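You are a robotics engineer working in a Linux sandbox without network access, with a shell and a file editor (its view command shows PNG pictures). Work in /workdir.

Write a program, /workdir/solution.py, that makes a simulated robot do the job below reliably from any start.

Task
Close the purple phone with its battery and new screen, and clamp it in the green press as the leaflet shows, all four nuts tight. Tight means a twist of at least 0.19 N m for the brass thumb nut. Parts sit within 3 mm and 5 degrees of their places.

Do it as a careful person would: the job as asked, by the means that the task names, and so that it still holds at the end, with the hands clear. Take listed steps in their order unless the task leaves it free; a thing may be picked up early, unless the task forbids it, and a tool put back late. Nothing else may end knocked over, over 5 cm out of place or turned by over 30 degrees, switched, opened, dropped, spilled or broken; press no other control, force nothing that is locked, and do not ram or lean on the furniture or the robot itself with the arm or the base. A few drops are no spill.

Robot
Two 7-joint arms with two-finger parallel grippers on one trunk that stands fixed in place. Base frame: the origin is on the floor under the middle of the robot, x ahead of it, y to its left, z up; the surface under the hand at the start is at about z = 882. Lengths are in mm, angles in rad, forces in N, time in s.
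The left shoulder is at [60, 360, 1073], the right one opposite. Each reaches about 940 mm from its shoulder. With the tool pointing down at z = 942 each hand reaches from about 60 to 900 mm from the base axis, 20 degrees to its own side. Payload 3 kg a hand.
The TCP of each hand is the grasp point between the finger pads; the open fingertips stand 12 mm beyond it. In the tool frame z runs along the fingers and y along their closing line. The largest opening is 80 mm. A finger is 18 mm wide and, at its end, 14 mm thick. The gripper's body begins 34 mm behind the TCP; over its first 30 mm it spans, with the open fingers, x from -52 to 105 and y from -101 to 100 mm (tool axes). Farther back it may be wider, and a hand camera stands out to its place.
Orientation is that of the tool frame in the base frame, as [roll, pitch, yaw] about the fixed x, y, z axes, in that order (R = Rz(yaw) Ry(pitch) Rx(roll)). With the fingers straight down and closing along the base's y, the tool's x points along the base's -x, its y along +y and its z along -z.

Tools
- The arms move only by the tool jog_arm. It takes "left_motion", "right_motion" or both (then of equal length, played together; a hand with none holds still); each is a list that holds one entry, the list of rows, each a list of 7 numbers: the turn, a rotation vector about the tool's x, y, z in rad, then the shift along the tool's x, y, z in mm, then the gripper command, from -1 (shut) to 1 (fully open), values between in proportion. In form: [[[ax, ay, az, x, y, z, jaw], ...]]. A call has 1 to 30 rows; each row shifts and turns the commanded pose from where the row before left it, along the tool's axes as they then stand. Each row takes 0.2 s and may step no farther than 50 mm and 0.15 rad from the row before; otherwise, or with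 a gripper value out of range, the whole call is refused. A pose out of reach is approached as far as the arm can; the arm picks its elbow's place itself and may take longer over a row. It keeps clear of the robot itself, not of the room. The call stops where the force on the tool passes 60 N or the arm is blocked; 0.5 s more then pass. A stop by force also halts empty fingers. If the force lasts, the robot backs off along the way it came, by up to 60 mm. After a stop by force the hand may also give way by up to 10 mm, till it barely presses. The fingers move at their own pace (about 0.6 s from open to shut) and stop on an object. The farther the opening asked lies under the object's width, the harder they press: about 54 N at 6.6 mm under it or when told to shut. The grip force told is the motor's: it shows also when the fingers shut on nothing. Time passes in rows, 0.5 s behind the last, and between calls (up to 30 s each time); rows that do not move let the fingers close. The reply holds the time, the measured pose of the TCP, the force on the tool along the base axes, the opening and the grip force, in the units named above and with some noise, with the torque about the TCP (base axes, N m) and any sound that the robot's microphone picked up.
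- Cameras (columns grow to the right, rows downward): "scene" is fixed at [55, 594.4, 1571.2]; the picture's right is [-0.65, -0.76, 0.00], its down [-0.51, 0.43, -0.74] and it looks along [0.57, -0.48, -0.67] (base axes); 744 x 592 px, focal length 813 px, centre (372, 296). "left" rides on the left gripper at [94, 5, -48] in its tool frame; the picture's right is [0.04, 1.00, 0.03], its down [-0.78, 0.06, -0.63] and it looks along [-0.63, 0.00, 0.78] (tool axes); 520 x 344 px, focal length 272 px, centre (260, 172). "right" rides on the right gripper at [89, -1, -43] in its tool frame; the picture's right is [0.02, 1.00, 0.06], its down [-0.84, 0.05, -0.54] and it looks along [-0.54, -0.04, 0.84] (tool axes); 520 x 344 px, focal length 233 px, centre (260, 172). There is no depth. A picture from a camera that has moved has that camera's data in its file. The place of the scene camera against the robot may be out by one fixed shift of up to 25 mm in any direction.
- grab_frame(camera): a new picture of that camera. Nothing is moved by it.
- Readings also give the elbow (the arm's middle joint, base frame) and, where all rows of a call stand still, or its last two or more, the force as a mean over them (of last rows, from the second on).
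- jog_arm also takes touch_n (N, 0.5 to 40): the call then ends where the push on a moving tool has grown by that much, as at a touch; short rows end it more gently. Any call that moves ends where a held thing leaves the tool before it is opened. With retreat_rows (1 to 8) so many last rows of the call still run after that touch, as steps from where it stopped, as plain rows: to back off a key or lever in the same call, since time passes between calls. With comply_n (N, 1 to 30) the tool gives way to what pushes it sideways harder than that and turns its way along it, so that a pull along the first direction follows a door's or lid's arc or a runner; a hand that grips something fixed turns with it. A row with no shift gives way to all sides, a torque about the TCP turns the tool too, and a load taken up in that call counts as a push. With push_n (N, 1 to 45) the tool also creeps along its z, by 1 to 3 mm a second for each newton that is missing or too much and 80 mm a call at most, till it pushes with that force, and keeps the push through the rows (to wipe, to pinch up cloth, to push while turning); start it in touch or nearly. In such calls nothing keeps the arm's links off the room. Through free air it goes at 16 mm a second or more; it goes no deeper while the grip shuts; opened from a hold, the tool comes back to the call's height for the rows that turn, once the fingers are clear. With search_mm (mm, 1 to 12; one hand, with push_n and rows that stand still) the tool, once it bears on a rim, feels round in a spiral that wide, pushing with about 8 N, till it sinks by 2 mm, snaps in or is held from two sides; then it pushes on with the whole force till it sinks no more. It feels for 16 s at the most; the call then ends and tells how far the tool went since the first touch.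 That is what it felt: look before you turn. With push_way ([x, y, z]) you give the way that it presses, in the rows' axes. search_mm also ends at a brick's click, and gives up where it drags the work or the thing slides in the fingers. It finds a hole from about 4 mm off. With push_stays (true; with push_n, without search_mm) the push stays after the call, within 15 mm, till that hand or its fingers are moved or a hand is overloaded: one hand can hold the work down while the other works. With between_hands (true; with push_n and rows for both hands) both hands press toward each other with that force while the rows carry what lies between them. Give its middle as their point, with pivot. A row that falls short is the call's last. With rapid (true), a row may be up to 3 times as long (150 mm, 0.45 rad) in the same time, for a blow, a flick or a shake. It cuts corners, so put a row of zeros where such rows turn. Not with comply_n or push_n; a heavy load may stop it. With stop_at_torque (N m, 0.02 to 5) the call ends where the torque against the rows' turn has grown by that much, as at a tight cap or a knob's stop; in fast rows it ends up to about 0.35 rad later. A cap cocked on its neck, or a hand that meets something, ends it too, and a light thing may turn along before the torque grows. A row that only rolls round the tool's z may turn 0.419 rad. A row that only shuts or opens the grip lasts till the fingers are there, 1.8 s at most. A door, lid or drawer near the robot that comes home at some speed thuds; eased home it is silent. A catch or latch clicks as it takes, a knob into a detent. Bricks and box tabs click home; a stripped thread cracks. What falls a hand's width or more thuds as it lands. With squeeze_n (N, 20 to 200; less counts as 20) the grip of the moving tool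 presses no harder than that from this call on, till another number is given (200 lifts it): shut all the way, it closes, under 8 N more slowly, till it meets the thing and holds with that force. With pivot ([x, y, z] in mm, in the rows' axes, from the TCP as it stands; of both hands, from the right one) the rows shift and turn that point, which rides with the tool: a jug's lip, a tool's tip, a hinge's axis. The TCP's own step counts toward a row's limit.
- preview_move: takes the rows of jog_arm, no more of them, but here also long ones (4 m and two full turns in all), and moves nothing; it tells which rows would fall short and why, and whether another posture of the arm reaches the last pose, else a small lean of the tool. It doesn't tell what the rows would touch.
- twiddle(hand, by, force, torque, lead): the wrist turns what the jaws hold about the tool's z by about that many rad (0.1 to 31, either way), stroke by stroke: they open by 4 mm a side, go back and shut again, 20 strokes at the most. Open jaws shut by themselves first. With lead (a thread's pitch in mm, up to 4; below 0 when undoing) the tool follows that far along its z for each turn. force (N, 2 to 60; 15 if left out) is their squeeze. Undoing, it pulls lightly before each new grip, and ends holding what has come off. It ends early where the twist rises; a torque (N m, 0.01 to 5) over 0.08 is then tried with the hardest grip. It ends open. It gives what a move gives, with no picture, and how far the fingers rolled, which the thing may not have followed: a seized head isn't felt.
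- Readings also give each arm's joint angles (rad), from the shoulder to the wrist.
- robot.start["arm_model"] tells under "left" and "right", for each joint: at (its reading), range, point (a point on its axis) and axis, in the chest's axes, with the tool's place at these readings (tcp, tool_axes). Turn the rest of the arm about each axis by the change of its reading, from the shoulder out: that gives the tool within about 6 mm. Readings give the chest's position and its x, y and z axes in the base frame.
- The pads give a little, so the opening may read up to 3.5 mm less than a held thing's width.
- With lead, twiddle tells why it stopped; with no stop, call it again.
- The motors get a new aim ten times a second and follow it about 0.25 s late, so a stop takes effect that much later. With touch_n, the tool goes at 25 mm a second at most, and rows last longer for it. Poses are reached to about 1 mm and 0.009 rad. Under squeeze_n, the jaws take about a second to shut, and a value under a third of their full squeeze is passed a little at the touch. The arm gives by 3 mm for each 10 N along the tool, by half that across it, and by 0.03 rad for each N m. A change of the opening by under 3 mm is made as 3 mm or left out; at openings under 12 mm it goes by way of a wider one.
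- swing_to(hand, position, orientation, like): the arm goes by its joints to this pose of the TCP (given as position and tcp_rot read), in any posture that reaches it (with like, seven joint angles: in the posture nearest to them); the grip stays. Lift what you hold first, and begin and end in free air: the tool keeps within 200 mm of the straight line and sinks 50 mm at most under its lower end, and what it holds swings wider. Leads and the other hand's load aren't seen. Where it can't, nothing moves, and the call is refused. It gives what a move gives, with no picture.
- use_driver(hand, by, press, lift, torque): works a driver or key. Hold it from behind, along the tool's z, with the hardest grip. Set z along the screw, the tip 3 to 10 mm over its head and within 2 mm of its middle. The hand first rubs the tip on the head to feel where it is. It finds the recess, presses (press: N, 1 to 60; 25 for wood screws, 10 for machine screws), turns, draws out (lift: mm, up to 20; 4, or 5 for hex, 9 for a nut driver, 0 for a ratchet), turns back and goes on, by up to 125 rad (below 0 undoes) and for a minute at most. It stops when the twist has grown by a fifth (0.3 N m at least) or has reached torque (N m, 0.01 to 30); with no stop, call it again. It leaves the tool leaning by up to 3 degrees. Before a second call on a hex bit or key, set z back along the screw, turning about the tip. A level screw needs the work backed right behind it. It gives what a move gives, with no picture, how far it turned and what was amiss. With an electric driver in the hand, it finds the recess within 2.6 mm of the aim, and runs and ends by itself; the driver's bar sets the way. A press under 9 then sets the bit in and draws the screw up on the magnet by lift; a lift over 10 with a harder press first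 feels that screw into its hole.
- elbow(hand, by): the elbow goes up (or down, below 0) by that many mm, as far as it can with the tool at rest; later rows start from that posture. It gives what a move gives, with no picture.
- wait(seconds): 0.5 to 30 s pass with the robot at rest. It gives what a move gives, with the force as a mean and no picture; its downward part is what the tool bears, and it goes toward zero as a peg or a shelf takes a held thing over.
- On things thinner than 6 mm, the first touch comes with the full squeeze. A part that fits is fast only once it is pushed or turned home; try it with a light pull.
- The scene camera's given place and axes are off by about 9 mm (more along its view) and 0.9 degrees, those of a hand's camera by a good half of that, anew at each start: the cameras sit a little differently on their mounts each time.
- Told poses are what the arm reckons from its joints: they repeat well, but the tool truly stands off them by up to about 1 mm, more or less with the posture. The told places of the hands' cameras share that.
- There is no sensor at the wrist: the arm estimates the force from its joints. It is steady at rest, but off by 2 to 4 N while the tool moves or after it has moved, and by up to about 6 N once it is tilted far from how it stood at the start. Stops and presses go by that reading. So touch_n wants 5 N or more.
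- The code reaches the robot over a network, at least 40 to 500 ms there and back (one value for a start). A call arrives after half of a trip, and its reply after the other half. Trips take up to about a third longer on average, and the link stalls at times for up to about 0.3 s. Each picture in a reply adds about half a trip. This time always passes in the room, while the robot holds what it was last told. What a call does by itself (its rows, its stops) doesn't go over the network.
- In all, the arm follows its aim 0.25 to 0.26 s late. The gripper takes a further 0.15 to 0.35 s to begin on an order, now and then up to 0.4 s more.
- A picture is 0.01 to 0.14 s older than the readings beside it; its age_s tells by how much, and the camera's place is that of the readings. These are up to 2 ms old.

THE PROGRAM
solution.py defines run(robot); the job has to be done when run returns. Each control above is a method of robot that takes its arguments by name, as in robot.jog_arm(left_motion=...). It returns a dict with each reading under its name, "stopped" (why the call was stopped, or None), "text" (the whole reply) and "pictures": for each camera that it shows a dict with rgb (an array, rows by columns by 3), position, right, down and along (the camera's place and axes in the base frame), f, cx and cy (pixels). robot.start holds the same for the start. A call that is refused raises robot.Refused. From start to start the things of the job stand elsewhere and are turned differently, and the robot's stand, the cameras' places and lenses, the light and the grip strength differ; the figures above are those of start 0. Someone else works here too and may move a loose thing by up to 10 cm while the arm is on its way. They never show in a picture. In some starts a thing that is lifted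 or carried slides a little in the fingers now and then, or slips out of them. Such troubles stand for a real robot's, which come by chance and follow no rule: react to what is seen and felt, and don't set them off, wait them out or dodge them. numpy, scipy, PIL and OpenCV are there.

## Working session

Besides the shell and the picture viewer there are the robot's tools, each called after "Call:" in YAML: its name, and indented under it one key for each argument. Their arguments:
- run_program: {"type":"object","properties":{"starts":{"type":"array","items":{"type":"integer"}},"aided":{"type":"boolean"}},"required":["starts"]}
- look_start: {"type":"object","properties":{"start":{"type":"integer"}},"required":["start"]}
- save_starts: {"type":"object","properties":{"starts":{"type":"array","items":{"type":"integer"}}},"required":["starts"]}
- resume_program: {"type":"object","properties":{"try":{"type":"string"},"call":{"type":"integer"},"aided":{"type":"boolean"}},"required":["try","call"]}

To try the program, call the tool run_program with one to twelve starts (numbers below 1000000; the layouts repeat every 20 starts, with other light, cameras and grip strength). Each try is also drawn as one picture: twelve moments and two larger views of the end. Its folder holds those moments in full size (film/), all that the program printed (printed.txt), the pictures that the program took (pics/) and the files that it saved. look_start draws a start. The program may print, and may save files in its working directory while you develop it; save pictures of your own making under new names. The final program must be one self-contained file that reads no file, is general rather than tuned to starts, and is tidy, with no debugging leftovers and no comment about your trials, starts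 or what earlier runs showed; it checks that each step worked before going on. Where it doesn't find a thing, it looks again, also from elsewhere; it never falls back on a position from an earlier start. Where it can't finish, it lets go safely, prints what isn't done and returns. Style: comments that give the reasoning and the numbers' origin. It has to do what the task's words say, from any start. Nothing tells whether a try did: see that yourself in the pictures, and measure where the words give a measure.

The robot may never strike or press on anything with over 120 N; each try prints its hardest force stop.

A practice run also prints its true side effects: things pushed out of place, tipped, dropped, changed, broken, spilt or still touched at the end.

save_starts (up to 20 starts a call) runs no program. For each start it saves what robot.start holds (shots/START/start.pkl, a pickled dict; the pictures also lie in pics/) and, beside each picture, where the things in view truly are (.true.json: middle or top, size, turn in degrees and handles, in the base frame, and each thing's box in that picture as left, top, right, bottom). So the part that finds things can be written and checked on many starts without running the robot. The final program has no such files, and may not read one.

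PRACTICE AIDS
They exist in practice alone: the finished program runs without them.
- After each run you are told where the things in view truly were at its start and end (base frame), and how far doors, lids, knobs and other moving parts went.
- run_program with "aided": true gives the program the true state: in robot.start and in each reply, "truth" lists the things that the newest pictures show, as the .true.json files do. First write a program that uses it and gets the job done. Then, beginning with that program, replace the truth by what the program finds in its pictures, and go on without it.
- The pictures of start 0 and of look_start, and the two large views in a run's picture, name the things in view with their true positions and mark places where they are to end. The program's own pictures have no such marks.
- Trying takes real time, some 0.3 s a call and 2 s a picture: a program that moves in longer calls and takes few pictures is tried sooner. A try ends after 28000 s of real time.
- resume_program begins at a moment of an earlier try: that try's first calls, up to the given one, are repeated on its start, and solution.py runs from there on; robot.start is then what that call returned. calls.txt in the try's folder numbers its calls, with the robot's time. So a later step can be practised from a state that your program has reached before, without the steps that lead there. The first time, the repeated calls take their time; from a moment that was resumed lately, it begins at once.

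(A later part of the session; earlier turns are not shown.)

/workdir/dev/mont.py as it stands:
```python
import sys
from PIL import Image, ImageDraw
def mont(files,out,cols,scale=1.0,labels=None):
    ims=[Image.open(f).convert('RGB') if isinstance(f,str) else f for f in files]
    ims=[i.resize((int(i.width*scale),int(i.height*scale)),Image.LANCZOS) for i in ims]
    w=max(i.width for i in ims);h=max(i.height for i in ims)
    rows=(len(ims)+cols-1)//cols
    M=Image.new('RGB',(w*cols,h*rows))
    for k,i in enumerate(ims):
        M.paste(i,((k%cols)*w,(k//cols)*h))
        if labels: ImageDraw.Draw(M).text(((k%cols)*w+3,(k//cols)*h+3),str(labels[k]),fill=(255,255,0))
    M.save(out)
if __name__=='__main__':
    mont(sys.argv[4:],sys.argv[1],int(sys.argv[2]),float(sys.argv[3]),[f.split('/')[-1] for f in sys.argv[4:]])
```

View /workdir/tmp/m1.png

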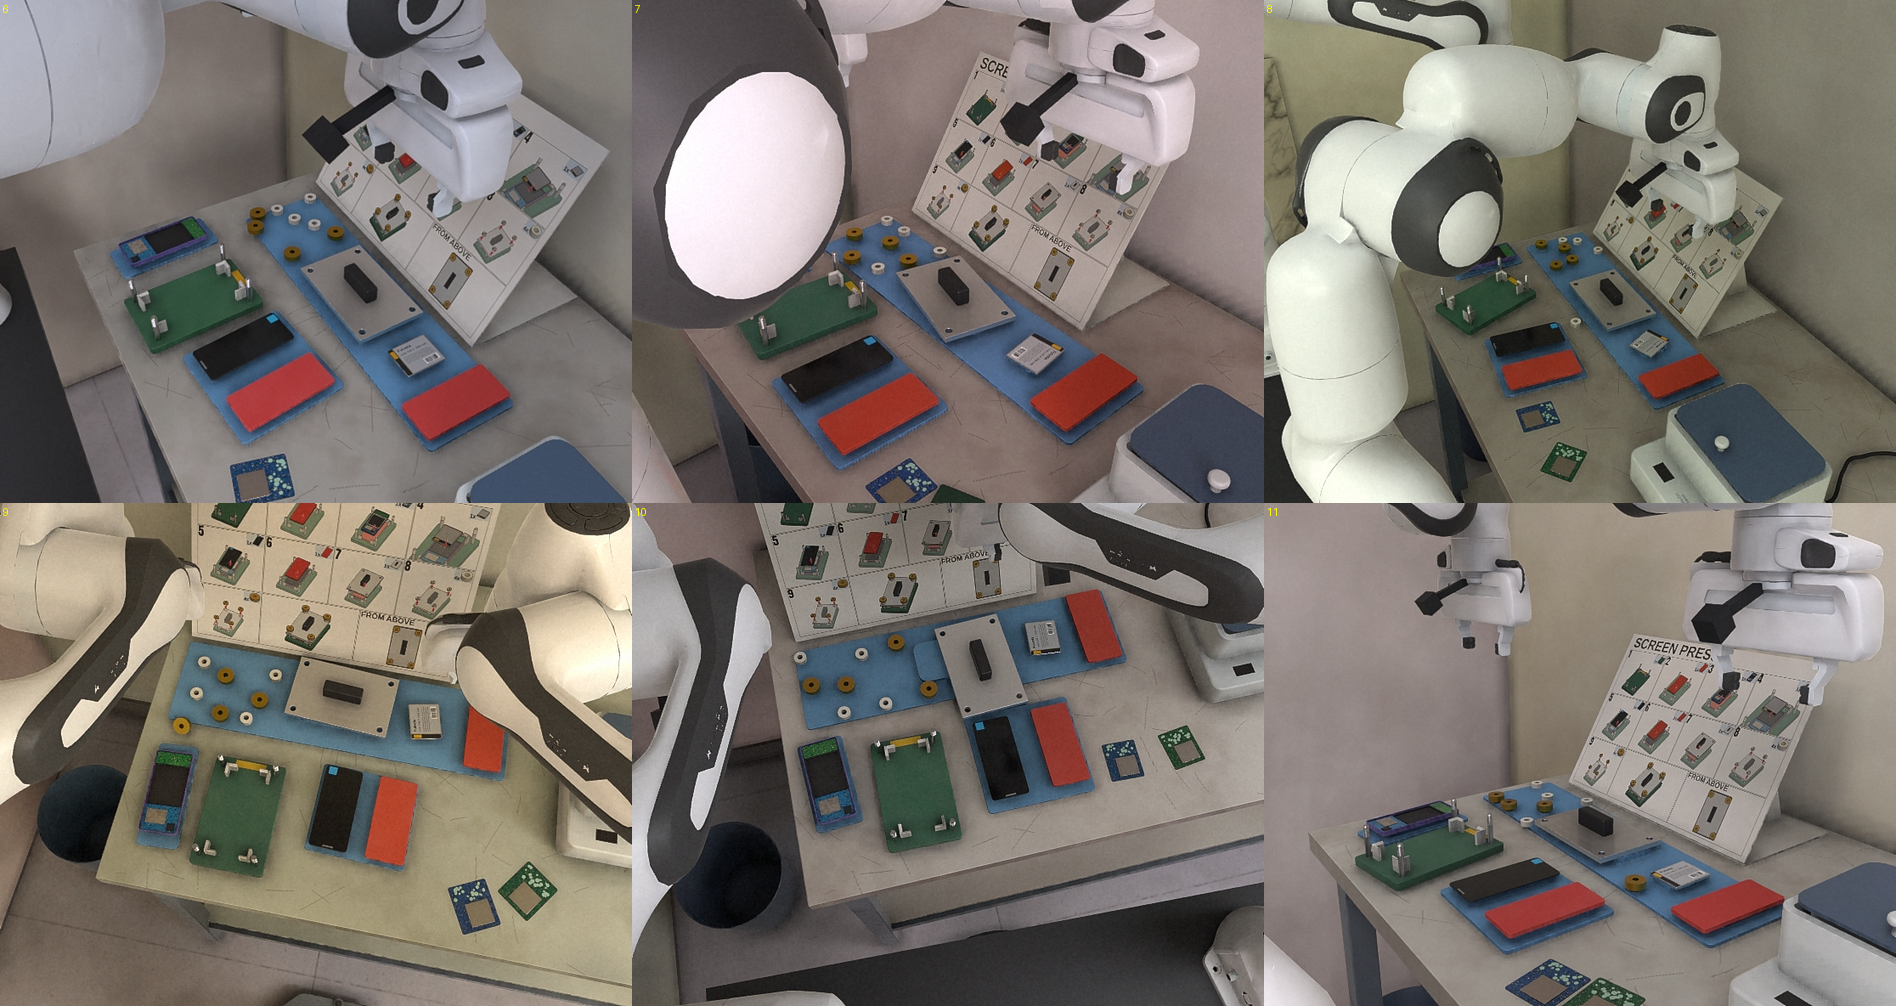

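View /workdir/tmp/m2.png

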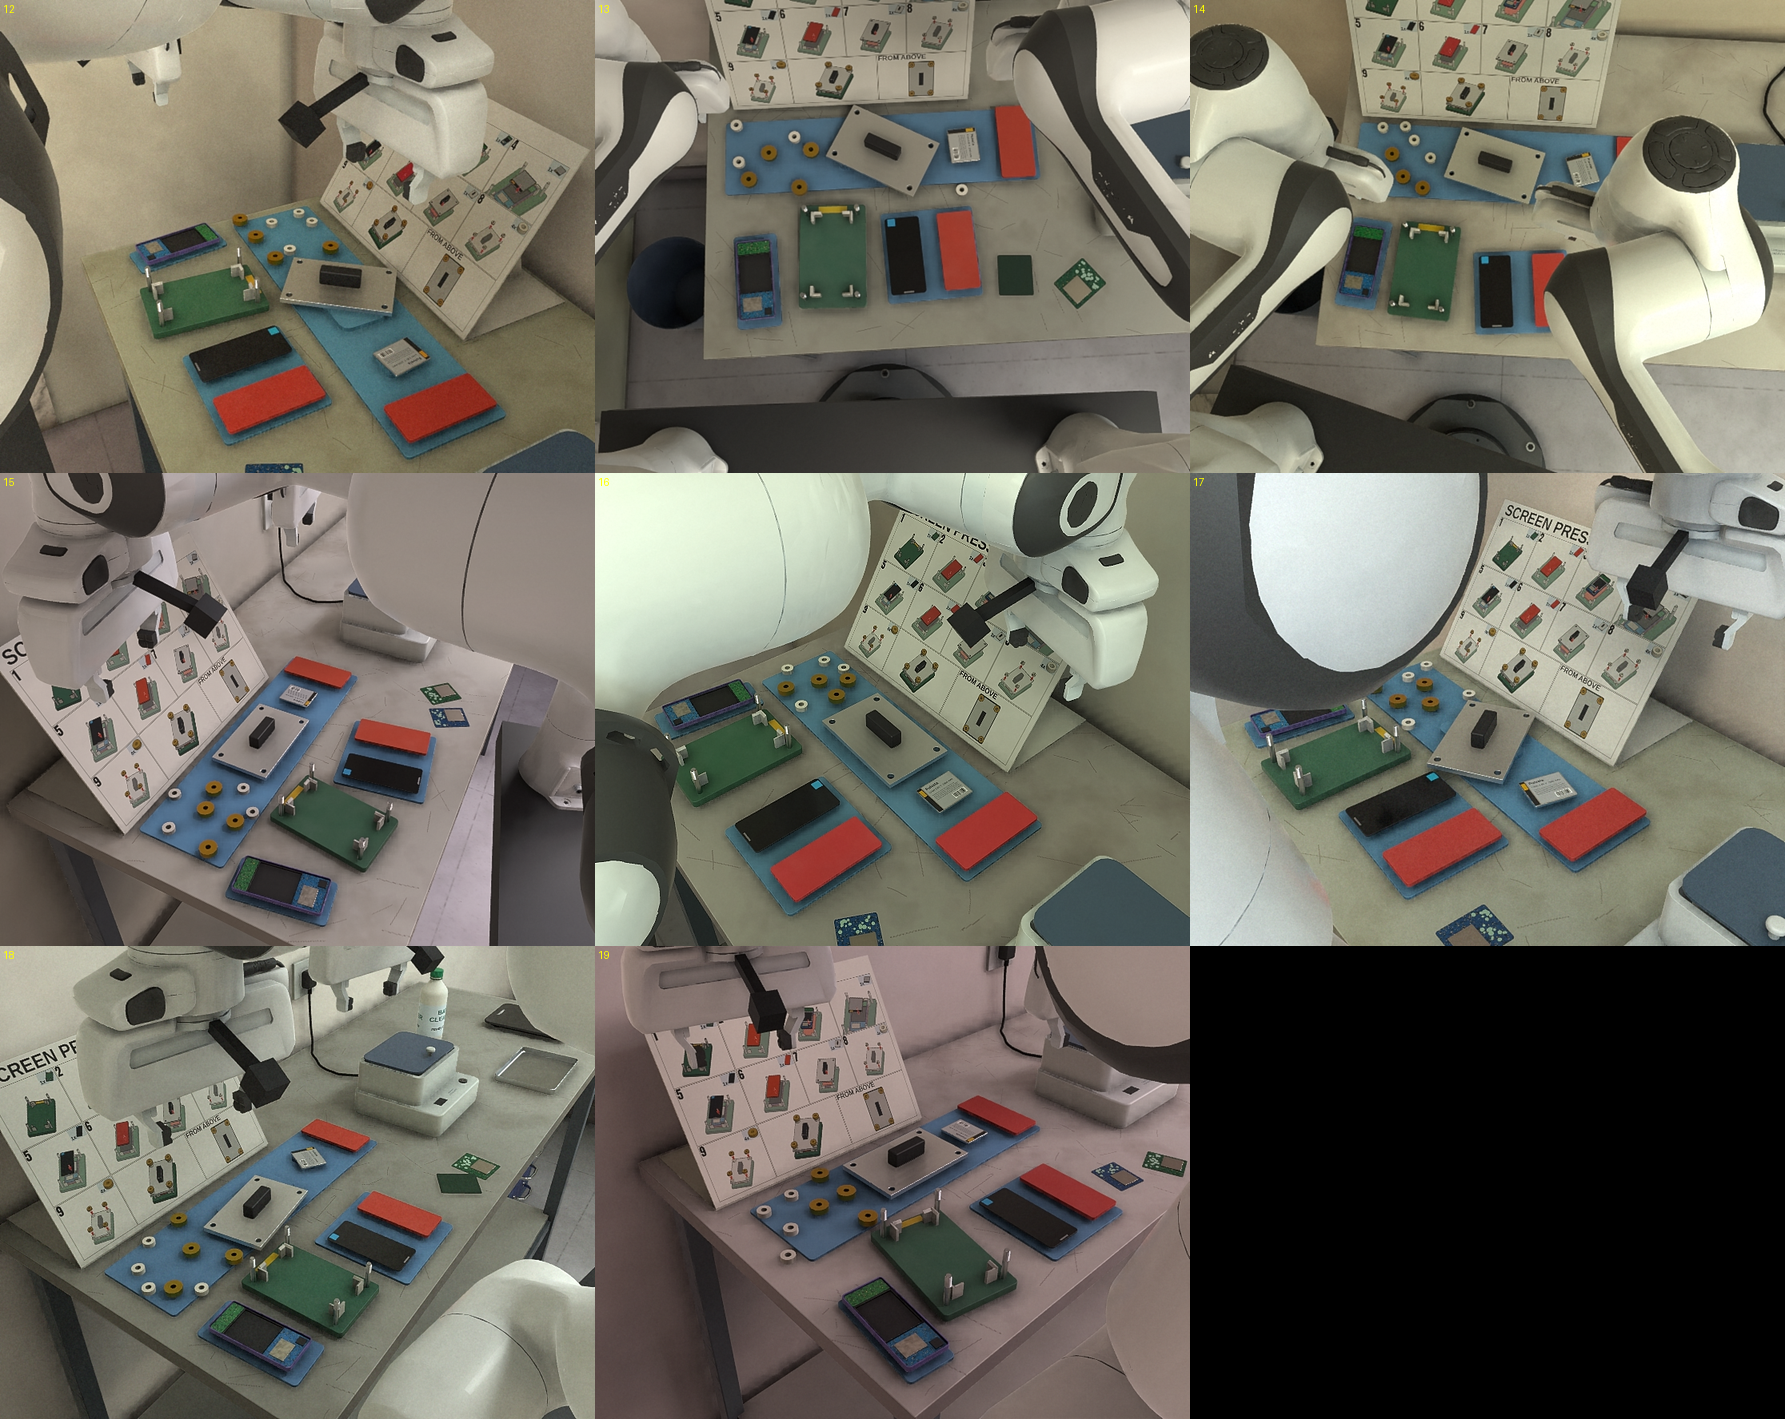

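```bash
cd /workdir; cat > dev/geo.py <<'E'
import numpy as np, pickle, json
def ray(p,u,v):
    d=np.array(p['along'])+np.array(p['right'])*(u-p['cx'])/p['f']+np.array(p['down'])*(v-p['cy'])/p['f']
    return d/np.linalg.norm(d)
def onz(p,u,v,z):
    d=ray(p,u,v);o=np.array(p['position']);return o+d*(z-o[2])/d[2]
def proj(p,X):
    d=np.asarray(X,float)-p['position'];w=d@p['along']
    return np.stack([p['cx']+p['f']*(d@p['right'])/w,p['cy']+p['f']*(d@p['down'])/w],-1)
def start(s): return pickle.load(open(f'/workdir/shots/{s}/start.pkl','rb'))
def tri(obs):
    A=np.zeros((3,3));b=np.zeros(3)
    for p,u,v in obs:
        d=ray(p,u,v);M=np.eye(3)-np.outer(d,d);A+=M;b+=M@p['position']
    return np.linalg.solve(A,b)
E
python3 - <<'E'
import sys; sys.path.insert(0,'dev')
from geo import *
from PIL import Image
d=start(4);p=d['pictures']['scene']
Image.fromarray(p['rgb']).crop((150,0,520,260)).resize((1480,1040),Image.LANCZOS).save('tmp/a.png')
print(onz(p,(832-632)/.85,(673-503)/.85,875),onz(p,(1048-632)/.85,(622-503)/.85,875))
E
```

```text
[658.37833707 298.03682352 875.        ] [ 687.14974089 -138.38181856  875.        ]
```

View /workdir/tmp/a.png

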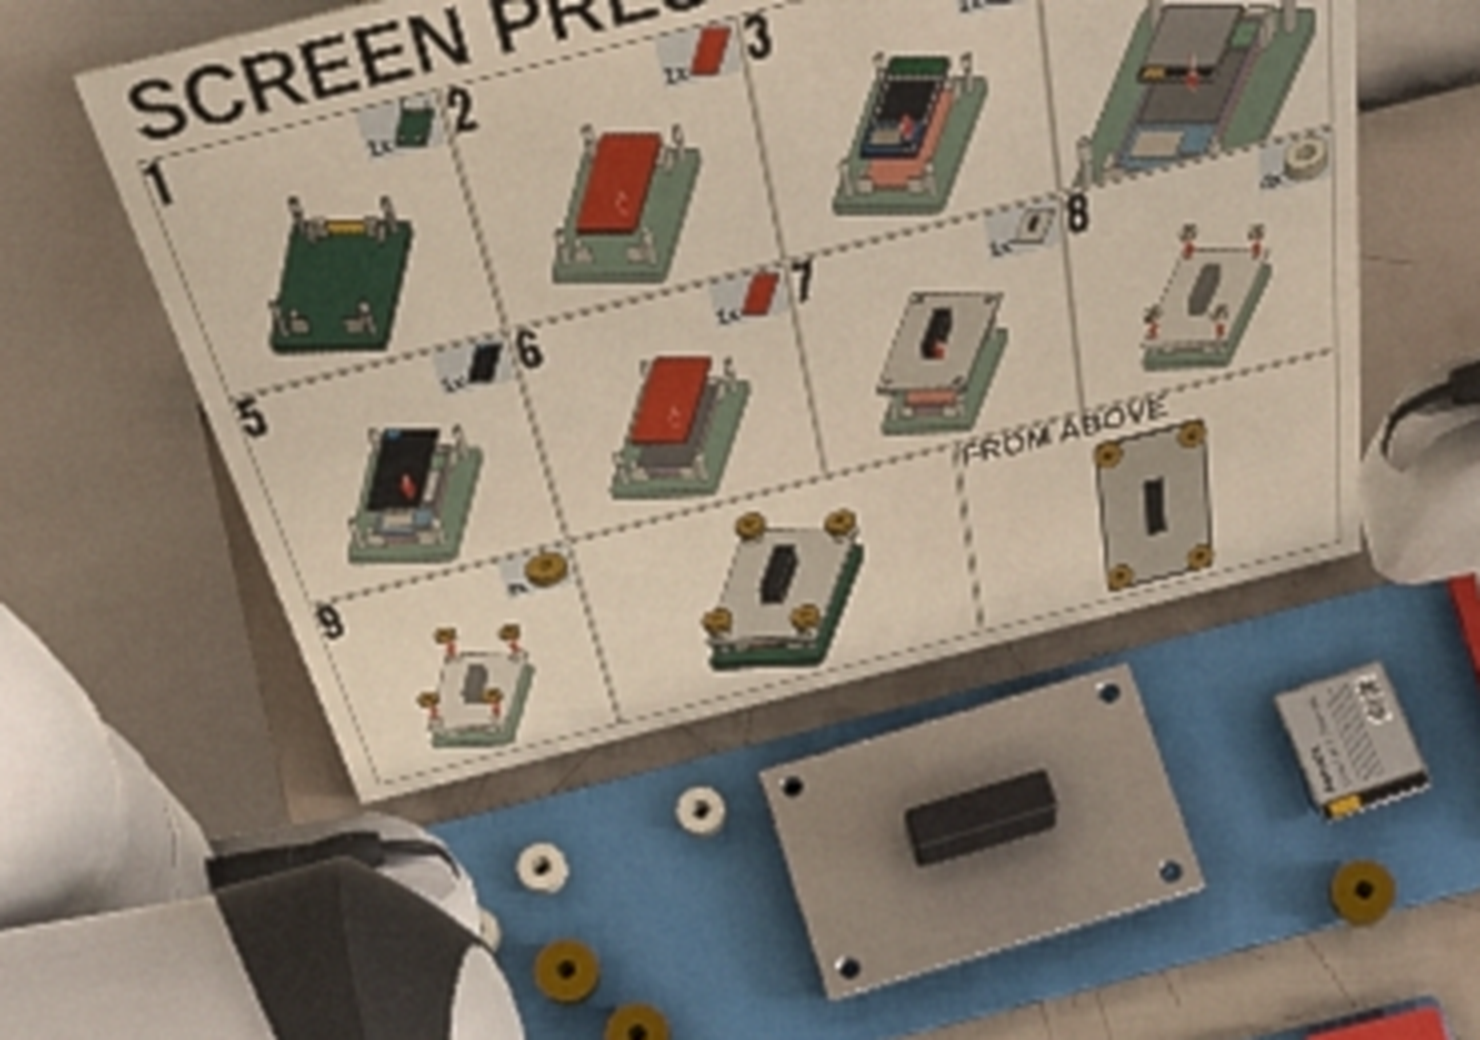

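```bash
cd /workdir; python3 - <<'E'
import sys; sys.path.insert(0,'dev')
from geo import *
d=start(4);p=d['pictures']['scene']
a=onz(p,150+362/4,802/4,875);b=onz(p,150+1362/4,552/4,875)
e=(b-a)/np.linalg.norm(b-a)
r=ray(p,168.75,18.75);o=p['position'];t=((a-o)@e)/(r@e);print(a,b,o+t*r)
print(json.dumps(json.load(open('shots/4/pics/000_scene.true.json'))['things']).replace('}, ','}\n'))
E
cat > dev/base0.py <<'E'
import numpy as np, pickle, time
from scipy.spatial.transform import Rotation as Rot
from PIL import Image
DOWN=np.diag([-1.,1,-1])
def Rz(a): return Rot.from_euler('z',a).as_matrix()
def Ry(a): return Rot.from_euler('y',a).as_matrix()
def Rx(a): return Rot.from_euler('x',a).as_matrix()
class B:
    def __init__(s,robot):
        s.r=robot;s.last=robot.start;s.jaw={'left':1,'right':1};s.pics={}
    def pose(s,h):
        return np.array(s.last[h+'_position'],float),Rot.from_euler('xyz',s.last[h+'_tcp_rot']).as_matrix()
    def show(s,h,tag=''):
        l=s.last
        print(tag,'t',l['time'],l[h+'_position'],l[h+'_tcp_rot'],'F',l[h+'_ft_force'],'T',l[h+'_ft_torque'],'w',l[h+'_gripper_width'],l[h+'_finger_force'],l['stopped'])
    def jog(s,h,rows,**k):
        s.last={**s.last,**s.r.jog_arm(**{h+'_motion':[[list(map(float,r)) for r in rows]]},**k)};return s.last
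    def go(s,h,p,R=None,step=45,jaw=None,**k):
        p0,R0=s.pose(h)
        if R is None:R=R0
        if jaw is not None:s.jaw[h]=jaw
        p=np.array(p,float);w=Rot.from_matrix(R0.T@R).as_rotvec()
        n=int(max(1,np.ceil(np.linalg.norm(p-p0)/step),np.ceil(np.linalg.norm(w)/.14)))
        rows=[];Rc=R0
        for i in range(n):
            rows.append([*(w/n),*(Rc.T@(p-p0)/n),s.jaw[h]]);Rc=Rc@Rot.from_rotvec(w/n).as_matrix()
        for i in range(0,n,30):
            s.jog(h,rows[i:i+30],**k)
            if s.last['stopped']:break
        p1,R1=s.pose(h)
        s.show(h,f'go {np.round(p,1)} err {np.round(p1-p,1)} {np.round(Rot.from_matrix(R1@R.T).as_rotvec(),3)}')
    def pic(s,c,name):
        r=s.r.grab_frame(camera=c);p=r['pictures'][c];s.pics[name]=dict(p,truth=r.get('truth'),state={k:v for k,v in s.last.items() if k not in('pictures',)})
        Image.fromarray(p['rgb']).save(name+'.png');pickle.dump(s.pics,open('pics.pkl','wb'));return r
E
cat dev/base0.py - > solution.py <<'E'
def run(robot):
    b=B(robot)
    b.go('right',[450,-350,1200]);print(b.last['text'],b.last.keys(),b.last['pictures'].keys())
    b.go('left',[500,400,1250])
    r=b.pic('scene','s0');print(r['text'],r.keys())
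    R=Ry(-0.3)@DOWN
    for i,(x,z) in enumerate([(680,1120),(640,1040)]):
        for j,y in enumerate([210,110,0,-60]):
            b.go('left',[x-20,y,z+20],R);b.pic('left',f'l{i}{j}')
    b.go('left',[400,130,1100],DOWN);b.pic('left','a0')
    R=Ry(0.6)@DOWN
    for n,(x,y) in dict(press=(381,130),phone=(355,271),screen=(421,23),bat=(607,-81),plate=(598,77),nuts=(590,230)).items():
        b.go('left',[x+45,y,965],R);b.pic('left',n)
    b.go('left',[381,130,980],DOWN);b.pic('left','press2')
    b.go('left',[381,130,980],Rz(1.57)@DOWN);b.pic('left','press3')
    b.go('left',[300,130,940],Ry(-.4)@DOWN) if 0 else None
    print(b.last['text'])
E
```

```text
[655.97212146 289.6873984  875.        ] [ 690.36379439 -140.97112155  875.        ] [ 791.83959042  300.53754843 1165.25542613]
[{"name": "green screen press", "centre": [381.0, 130.0, 903.0], "size": [166.0, 106.0, 56.0], "yaw": 5.0, "tilt": 0, "foot_top_z": [875.0, 931.0], "box": [342, 286, 435, 404]}
{"name": "red press pad", "centre": [426.0, -65.0, 891.0], "size": [125.0, 56.0, 6.0], "yaw": 4.0, "tilt": 0, "foot_top_z": [888.0, 893.0], "box": [476, 252, 532, 334]}
{"name": "open purple phone", "centre": [355.0, 271.0, 890.0], "size": [125.0, 56.0, 8.0], "yaw": -2.0, "tilt": 0, "foot_top_z": [886.0, 894.0], "box": [279, 335, 325, 420]}
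{"name": "pouch battery", "centre": [607.0, -81.0, 889.0], "size": [58.0, 47.0, 4.0], "yaw": 9.0, "tilt": 0, "foot_top_z": [887.0, 891.0], "box": [469, 165, 508, 206]}
{"name": "replacement screen", "centre": [421.0, 23.0, 889.0], "size": [125.0, 56.0, 2.0], "yaw": 4.0, "tilt": 0, "foot_top_z": [888.0, 890.0], "box": [423, 266, 477, 348]}
{"name": "red press pad", "centre": [612.0, -167.0, 890.0], "size": [125.0, 56.0, 6.0], "yaw": 4.0, "tilt": 0, "foot_top_z": [887.0, 893.0], "box": [512, 138, 567, 212]}
{"name": "pressure plate", "centre": [598.0, 77.0, 903.0], "size": [159.0, 102.0, 32.0], "yaw": 96.0, "tilt": 0, "foot_top_z": [887.0, 919.0], "box": [340, 166, 451, 251]}
{"name": "nylon spacer", "centre": [626.0, 319.0, 884.0], "size": [19.0, 19.0, 8.0], "yaw": 108.0, "tilt": 0, "foot_top_z": [880.0, 888.0]}
{"name": "nylon spacer", "centre": [620.0, 257.0, 884.0], "size": [19.0, 19.0, 8.0], "yaw": -56.0, "tilt": 0, "foot_top_z": [880.0, 888.0], "box": [280, 211, 292, 223]}
{"name": "nylon spacer", "centre": [631.0, 188.0, 884.0], "size": [19.0, 19.0, 8.0], "yaw": 23.0, "tilt": 0, "foot_top_z": [880.0, 888.0], "box": [319, 197, 331, 209]}
{"name": "nylon spacer", "centre": [598.0, 288.0, 884.0], "size": [19.0, 19.0, 8.0], "yaw": -17.0, "tilt": 0, "foot_top_z": [880.0, 888.0], "box": [270, 227, 275, 238]}
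{"name": "brass thumb nut", "centre": [572.0, 253.0, 887.0], "size": [26.0, 26.0, 13.0], "yaw": 105.0, "tilt": 0, "foot_top_z": [880.0, 893.0], "box": [284, 235, 300, 252]}
{"name": "brass thumb nut", "centre": [543.0, -71.0, 887.0], "size": [26.0, 26.0, 13.0], "yaw": -145.0, "tilt": 0, "foot_top_z": [880.0, 893.0], "box": [482, 215, 499, 232]}
{"name": "brass thumb nut", "centre": [522.0, 275.0, 887.0], "size": [26.0, 26.0, 13.0], "yaw": -46.0, "tilt": 0, "foot_top_z": [880.0, 893.0], "box": [283, 267, 292, 284]}
{"name": "brass thumb nut", "centre": [540.0, 229.0, 887.0], "size": [26.0, 26.0, 13.0], "yaw": 142.0, "tilt": 0, "foot_top_z": [880.0, 893.0], "box": [301, 251, 318, 268]}
{"name": "phone mat", "centre": [355.0, 271.0, 881.0], "size": [69.0, 150.0, 11.0], "yaw": -92.0, "tilt": 0, "foot_top_z": [875.0, 886.0], "box": [276, 328, 331, 428]}]
```

Call:
run_program:
  starts: [4]
  aided: true

```text
start 4: the program ran to its end; ended at 39 s after 37 calls; force stops 0; side effects: none; picture: runs/003_start4/film.png
truly, at the start (base frame, mm): green screen press middle [381.0, 130.0, 903.0], turned 5.0 degrees; red press pad middle [426.0, -65.0, 891.0], turned 4.0 degrees; open purple phone middle [355.0, 271.0, 890.0], turned -2.0 degrees; pouch battery middle [607.0, -81.0, 889.0], turned 9.0 degrees; replacement screen middle [421.0, 23.0, 889.0], turned 4.0 degrees; red press pad middle [612.0, -167.0, 890.0], turned 4.0 degrees; pressure plate middle [598.0, 77.0, 903.0], turned 96.0 degrees; nylon spacer middle [626.0, 319.0, 884.0], turned 108.0 degrees; nylon spacer middle [620.0, 257.0, 884.0], turned -56.0 degrees; nylon spacer middle [631.0, 188.0, 884.0], turned 23.0 degrees; nylon spacer middle [598.0, 288.0, 884.0], turned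 -17.0 degrees; brass thumb nut middle [572.0, 253.0, 887.0], turned 105.0 degrees; brass thumb nut middle [543.0, -71.0, 887.0], turned -145.0 degrees; brass thumb nut middle [522.0, 275.0, 887.0], turned -46.0 degrees; brass thumb nut middle [540.0, 229.0, 887.0], turned 142.0 degrees; phone mat middle [355.0, 271.0, 881.0], turned -92.0 degrees
truly, at the end (base frame, mm): green screen press middle [381.0, 130.0, 903.0], turned 5.0 degrees; red press pad middle [426.0, -65.0, 891.0], turned 4.0 degrees; open purple phone middle [355.0, 271.0, 890.0], turned -2.0 degrees; pouch battery middle [607.0, -81.0, 889.0], turned 9.0 degrees; replacement screen middle [421.0, 23.0, 889.0], turned 4.0 degrees; red press pad middle [612.0, -167.0, 890.0], turned 4.0 degrees; pressure plate middle [598.0, 77.0, 903.0], turned 96.0 degrees; nylon spacer middle [626.0, 319.0, 884.0], turned 108.0 degrees; nylon spacer middle [620.0, 257.0, 884.0], turned -56.0 degrees; nylon spacer middle [631.0, 188.0, 884.0], turned 23.0 degrees; nylon spacer middle [598.0, 288.0, 884.0], turned -17.0 degrees; brass thumb nut middle [572.0, 253.0, 887.0], turned 105.0 degrees; brass thumb nut middle [543.0, -71.0, 887.0], turned -145.0 degrees; brass thumb nut middle [522.0, 275.0, 887.0], turned -46.0 degrees; brass thumb nut middle [540.0, 229.0, 887.0], turned 142.0 degrees; phone mat middle [355.0, 271.0, 881.0], turned -92.0 degrees
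truly, parts that move: bath lid turns from 0 (shut) to 105 (open) degrees: -0 at the start, -0 to -0 on the way, -0 at the end
r [1.  0.5 0.6] [ 0.001 -0.002 -0.001] t 18.3 [621.0, -59.5, 1060.6] [3.141, 0.302, 3.14] F [2.2, 0.0, -0.3] T [-0.07, 0.24, -0.12] w 80.1 0.1 None
go [ 400.  130. 1100.] err [-0.6 -0.8 -0.9] [-0.006 -0.004  0.002] t 20.5 [399.4, 129.2, 1099.1] [-3.136, 0.004, -3.14] F [0.7, 0.7, -1.1] T [-0.01, -0.01, -0.01] w 80.1 0.1 None
go [426. 130. 965.] err [-0.6  0.8  0.6] [0.007 0.006 0.004] t 22.2 [425.4, 130.8, 965.6] [3.133, -0.606, -3.133] F [0.6, 2.8, -2.2] T [-0.51, 0.14, 0.13] w 80.1 0.1 None
go [400. 271. 965.] err [-0.3  0.9 -0.2] [-0.001 -0.008 -0.003] t 23.9 [399.7, 271.9, 964.8] [-3.14, -0.592, 3.138] F [-1.5, 1.7, -2.2] T [-0.23, -0.08, 0.01] w 80.1 0.0 None
go [466.  23. 965.] err [ 0.7  0.  -0.6] [-0.005  0.007 -0.002] t 26.6 [466.7, 23.0, 964.4] [-3.136, -0.607, 3.136] F [-1.3, -0.3, -1.9] T [-0.14, 0.0, -0.13] w 80.1 0.1 None
go [652. -81. 965.] err [-39.7  22.7   0.2] [ 0.001 -0.001  0.001] t 28.6 [612.3, -58.3, 965.2] [3.14, -0.599, -3.14] F [-3.1, -0.1, -2.5] T [-0.16, -0.13, -0.15] w 80.1 0.0 None
go [643.  77. 965.] err [-0.8 -1.5 -0.2] [ 0.005  0.004 -0.004] t 31.0 [642.2, 75.5, 964.8] [3.136, -0.604, 3.141] F [-0.9, 1.4, -1.9] T [-0.29, 0.04, -0.09] w 80.1 0.0 None
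go [635. 230. 965.] err [-0.1  0.8 -0.6] [ 0.    -0.001  0.001] t 33.3 [634.9, 230.8, 964.4] [-3.142, -0.599, -3.14] F [0.5, 1.2, -1.8] T [-0.23, 0.09, -0.04] w 80.1 0.1 None
go [381. 130. 980.] err [ 0.4 -1.  -0.5] [-0.002 -0.007  0.005] t 35.5 [381.4, 129.0, 979.5] [-3.14, 0.007, -3.137] F [0.1, 0.4, -0.7] T [-0.04, -0.07, 0.09] w 80.1 0.1 None
go [381. 130. 980.] err [-0.4 -0.5 -0.5] [-0.004  0.006  0.005] t 38.6 [380.6, 129.5, 979.5] [3.136, -0.004, -1.567] F [0.1, 1.1, 0.3] T [-0.23, 0.05, -0.04] w 80.1 0.0 None
time: 38.6
left_position: [380.6, 129.5, 979.5]
left_tcp_rot: [3.136, -0.004, -1.567]
left_ft_force: [0.1, 1.1, 0.3]
left_ft_torque: [-0.23, 0.05, -0.04]
left_gripper_width: 80.1
left_finger_force: 0.0
left_joint angles: [0.068, -0.382, 0.571, 2.672, 0.288, 0.82, 1.979]
left_elbow: [3.9, 319.0, 1391.9]
right_position: [450.0, -349.9, 1199.6]
right_tcp_rot: [-3.141, 0.0, -3.142]
right_ft_force: [-0.5, 0.0, -1.0]
right_ft_torque: [-0.04, 0.04, 0.01]
right_gripper_width: 80.1
right_finger_force: 0.0
right_joint angles: [0.185, -0.541, -0.126, 2.267, -0.065, 1.412, 0.089]
right_elbow: [-29.0, -387.2, 1386.0]
left joints allow a turn about the tool's z of: [6.283, -0.698]
chest position: [0.0, -0.1, 1072.8]
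chest axes: [[1.0, 0.0, 0.0], [0.0, 1.0, 0.0], [0.0, 0.0, 1.0]]
```

```bash
cd /workdir; ls runs/003_start4 runs/003_start4/pics; head -c 3500 runs/003_start4/printed.txt; head -5 runs/003_start4/calls.txt | cut -c1-300; cd runs/003_start4; python3 - <<'E'
import sys; sys.path.insert(0,'/workdir/dev')
from mont import mont
from PIL import Image
mont([Image.open(f'l{i}{j}.png').rotate(180) for i in range(2) for j in (0,2,3)],'/workdir/tmp/a.png',3,1.25)
mont([Image.open(f'{n}.png').rotate(180) for n in 'a0 press phone screen bat plate nuts press2 press3'.split()],'/workdir/tmp/b.png',3,1.25)
E
```

```text
runs/003_start4:
a0.png
bat.png
calls.txt
film
film.png
l00.png
l01.png
l02.png
l03.png
l10.png
l11.png
l12.png
l13.png
nuts.png
phone.png
pics
pics.pkl
plate.png
press.png
press2.png
press3.png
printed.txt
s0.png
screen.png
solution.py

runs/003_start4/pics:
000_left.json
000_left.png
000_right.json
000_right.png
000_scene.json
000_scene.png
003_scene.json
003_scene.png
005_left.json
005_left.png
008_left.json
008_left.png
010_left.json
010_left.png
012_left.json
012_left.png
015_left.json
015_left.png
017_left.json
017_left.png
019_left.json
019_left.png
021_left.json
021_left.png
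024_left.json
024_left.png
026_left.json
026_left.png
028_left.json
028_left.png
031_left.json
031_left.png
033_left.json
033_left.png
035_left.json
035_left.png
038_left.json
038_left.png
040_left.json
040_left.png
043_left.json
043_left.png
go [ 450. -350. 1200.] err [ 0.2 -0.7 -1. ] [ 0.004 -0.002  0.002] t 1.8 [450.2, -350.7, 1199.0] [3.138, 0.002, -3.14] F [1.3, -0.1, -1.2] T [0.04, 0.18, 0.03] w 80.1 0.1 None
time: 1.8
left_position: [497.8, 347.6, 1125.6]
left_tcp_rot: [-3.142, -0.002, -3.141]
left_ft_force: [0.6, 0.3, -0.1]
left_ft_torque: [0.02, 0.04, 0.0]
left_gripper_width: 80.1
left_finger_force: 0.0
left_joint angles: [0.017, -0.372, 0.009, 2.318, 0.003, 1.196, 0.026]
left_elbow: [22.1, 359.9, 1397.1]
right_position: [450.2, -350.7, 1199.0]
right_tcp_rot: [3.138, 0.002, -3.14]
right_ft_force: [1.3, -0.1, -1.2]
right_ft_torque: [0.04, 0.18, 0.03]
right_gripper_width: 80.1
right_finger_force: 0.1
right_joint angles: [0.187, -0.543, -0.129, 2.271, -0.065, 1.408, 0.086]
right_elbow: [-30.0, -387.8, 1386.1]
right joints allow a turn about the tool's z of: [3.142, -4.712]
chest position: [0.2, 0.1, 1072.8]
chest axes: [[1.0, -0.0001, -0.0003], [0.0001, 1.0, -0.0002], [0.0003, 0.0002, 1.0]] dict_keys(['stopped', 'text', 'time', 'left_position', 'left_tcp_rot', 'left_ft_force', 'left_ft_torque', 'left_gripper_width', 'left_finger_force', 'left_joint angles', 'left_elbow', 'right_position', 'right_tcp_rot', 'right_ft_force', 'right_ft_torque', 'right_gripper_width', 'right_finger_force', 'right_joint angles', 'right_elbow', 'chest position', 'chest axes', 'truth', 'pictures', 'arm_model', "right joints allow a turn about the tool's z of"]) dict_keys([])
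go [ 500.  400. 1250.] err [-0.4 -0.1  0.8] [-0.002 -0.002  0.   ] t 3.1 [499.6, 399.9, 1250.8] [-3.14, 0.0, -3.141] F [-0.2, -0.3, -1.4] T [-0.04, -0.09, -0.18] w 80.1 0.0 None
taken dict_keys(['stopped', 'text', 'taken', 'truth', 'pictures'])
go [ 660.  210. 1140.] err [-1.3  2.4 -0.3] [ 0.003 -0.002 -0.003] t 6.2 [658.7, 212.4, 1139.7] [3.138, 0.302, 3.138] F [0.9, -0.1, -0.3] T [-0.14, -0.07, -0.07] w 80.1 0.0 None
go [ 660.  110. 1140.] err [ 1.8 -0.8 -0.1] [-0.     0.003  0.001] t 8.3 [661.8, 109.2, 1139.9] [3.142, 0.297, -3.14] F [0.4, 0.0, 0.5] T [-0.13, 0.02, 0.02] w 80.1 0.1 None
go [ 660.    0. 1140.] err [-0.4 -0.3  1.3] [-0.     0.003  0.001] t 10.4 [659.6, -0.3, 1141.3] [3.142, 0.297, -3.14] F [0.6, -0.2, -0.2] T [0.05, 0.01, -0.11] w 80.1 0.0 None
go [ 660.  -60. 1140.] err [ 0.1 -1.2 -1.3] [-0.003 -0.004  0.001] t 12.3 [660.1, -61.2, 1138.7] [-3.138, 0.304, -3.14] F [1.2, 0.5, -0.6] T [-0.16, 0.02, -0.12] w 80.1 0.0 None
go [ 620.  210. 1060.] err [0.1 1.1 1.3] [ 0.002 -0.002 -0.003] t 14.5 [620.1, 211.1, 1061.3] [3.14, 0.302, 3.138] F [1.2, 0.7, 0.9] T [-0.18, -0.14, -0.01] w 80.1 0.0 None
go [ 620.  110. 1060.] err [ 0.8 -0.3 -1.2] [0.001 0.003 0.004] t 15.8 [620.8, 109.7, 1058.8] [3.141, 0.297, -3.138] F [-0.1, 1.5, 0.8] T [-0.22, 0.08, 0.0] w 80.1 0.0 None
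go [ 620.    0. 1060.] err [-1.3 -0.7  0.4] [ 0.002 -0.    -0.003] t 17.2 [618.7, -0.7, 1060.4] [3.14, 0.3, 3.138] F [0.0, 0.2, -0.2] T [-0.07, -0.03, 0.07] w 80.1 0.1 None
go [ 620.  -60. 1060.] err [1.  0.5 0.6] [ 0.001 -0.002 -0.001] t 18.3 [621.0, -59.5, 1060.6] [3.141, 0.302, 3.14] F [2.2, 0.0, -0.3] T [-0.07, 0.24, -0.12] w 80.1 0.1 None
go [ 400.  130. 1100.] err [-0.6 -0.8 -0.9] [-0.006 -0.004  0.002] t 20.5 [399.4, 129.2, 1099.1] [-3.136, 0.004, -3.14] F [0.7, 0.7, -1.1] T [-0.01, -0.01, -0.01] w 80.1 0.1 None
go [426. 130. 965.] err [-0.6  0.8  0.6] [0.007 0.006 0.004] t 22.2 [425.4, 130.8, 965.6] [3.133, -0.606, -3.133] F [0.6, 2.8, -2.2] T [-0.51, 0.14, 0.13] w 80.1 0.1 None
go [400. 271. 965.] err [-0.3  0.9 -0.2] [-0.001 -0.008 -0.003] 1 1.8 s jog_arm
2 3.1 s jog_arm
3 3.2 s grab_frame
4 6.2 s jog_arm
5 6.3 s grab_frame
```

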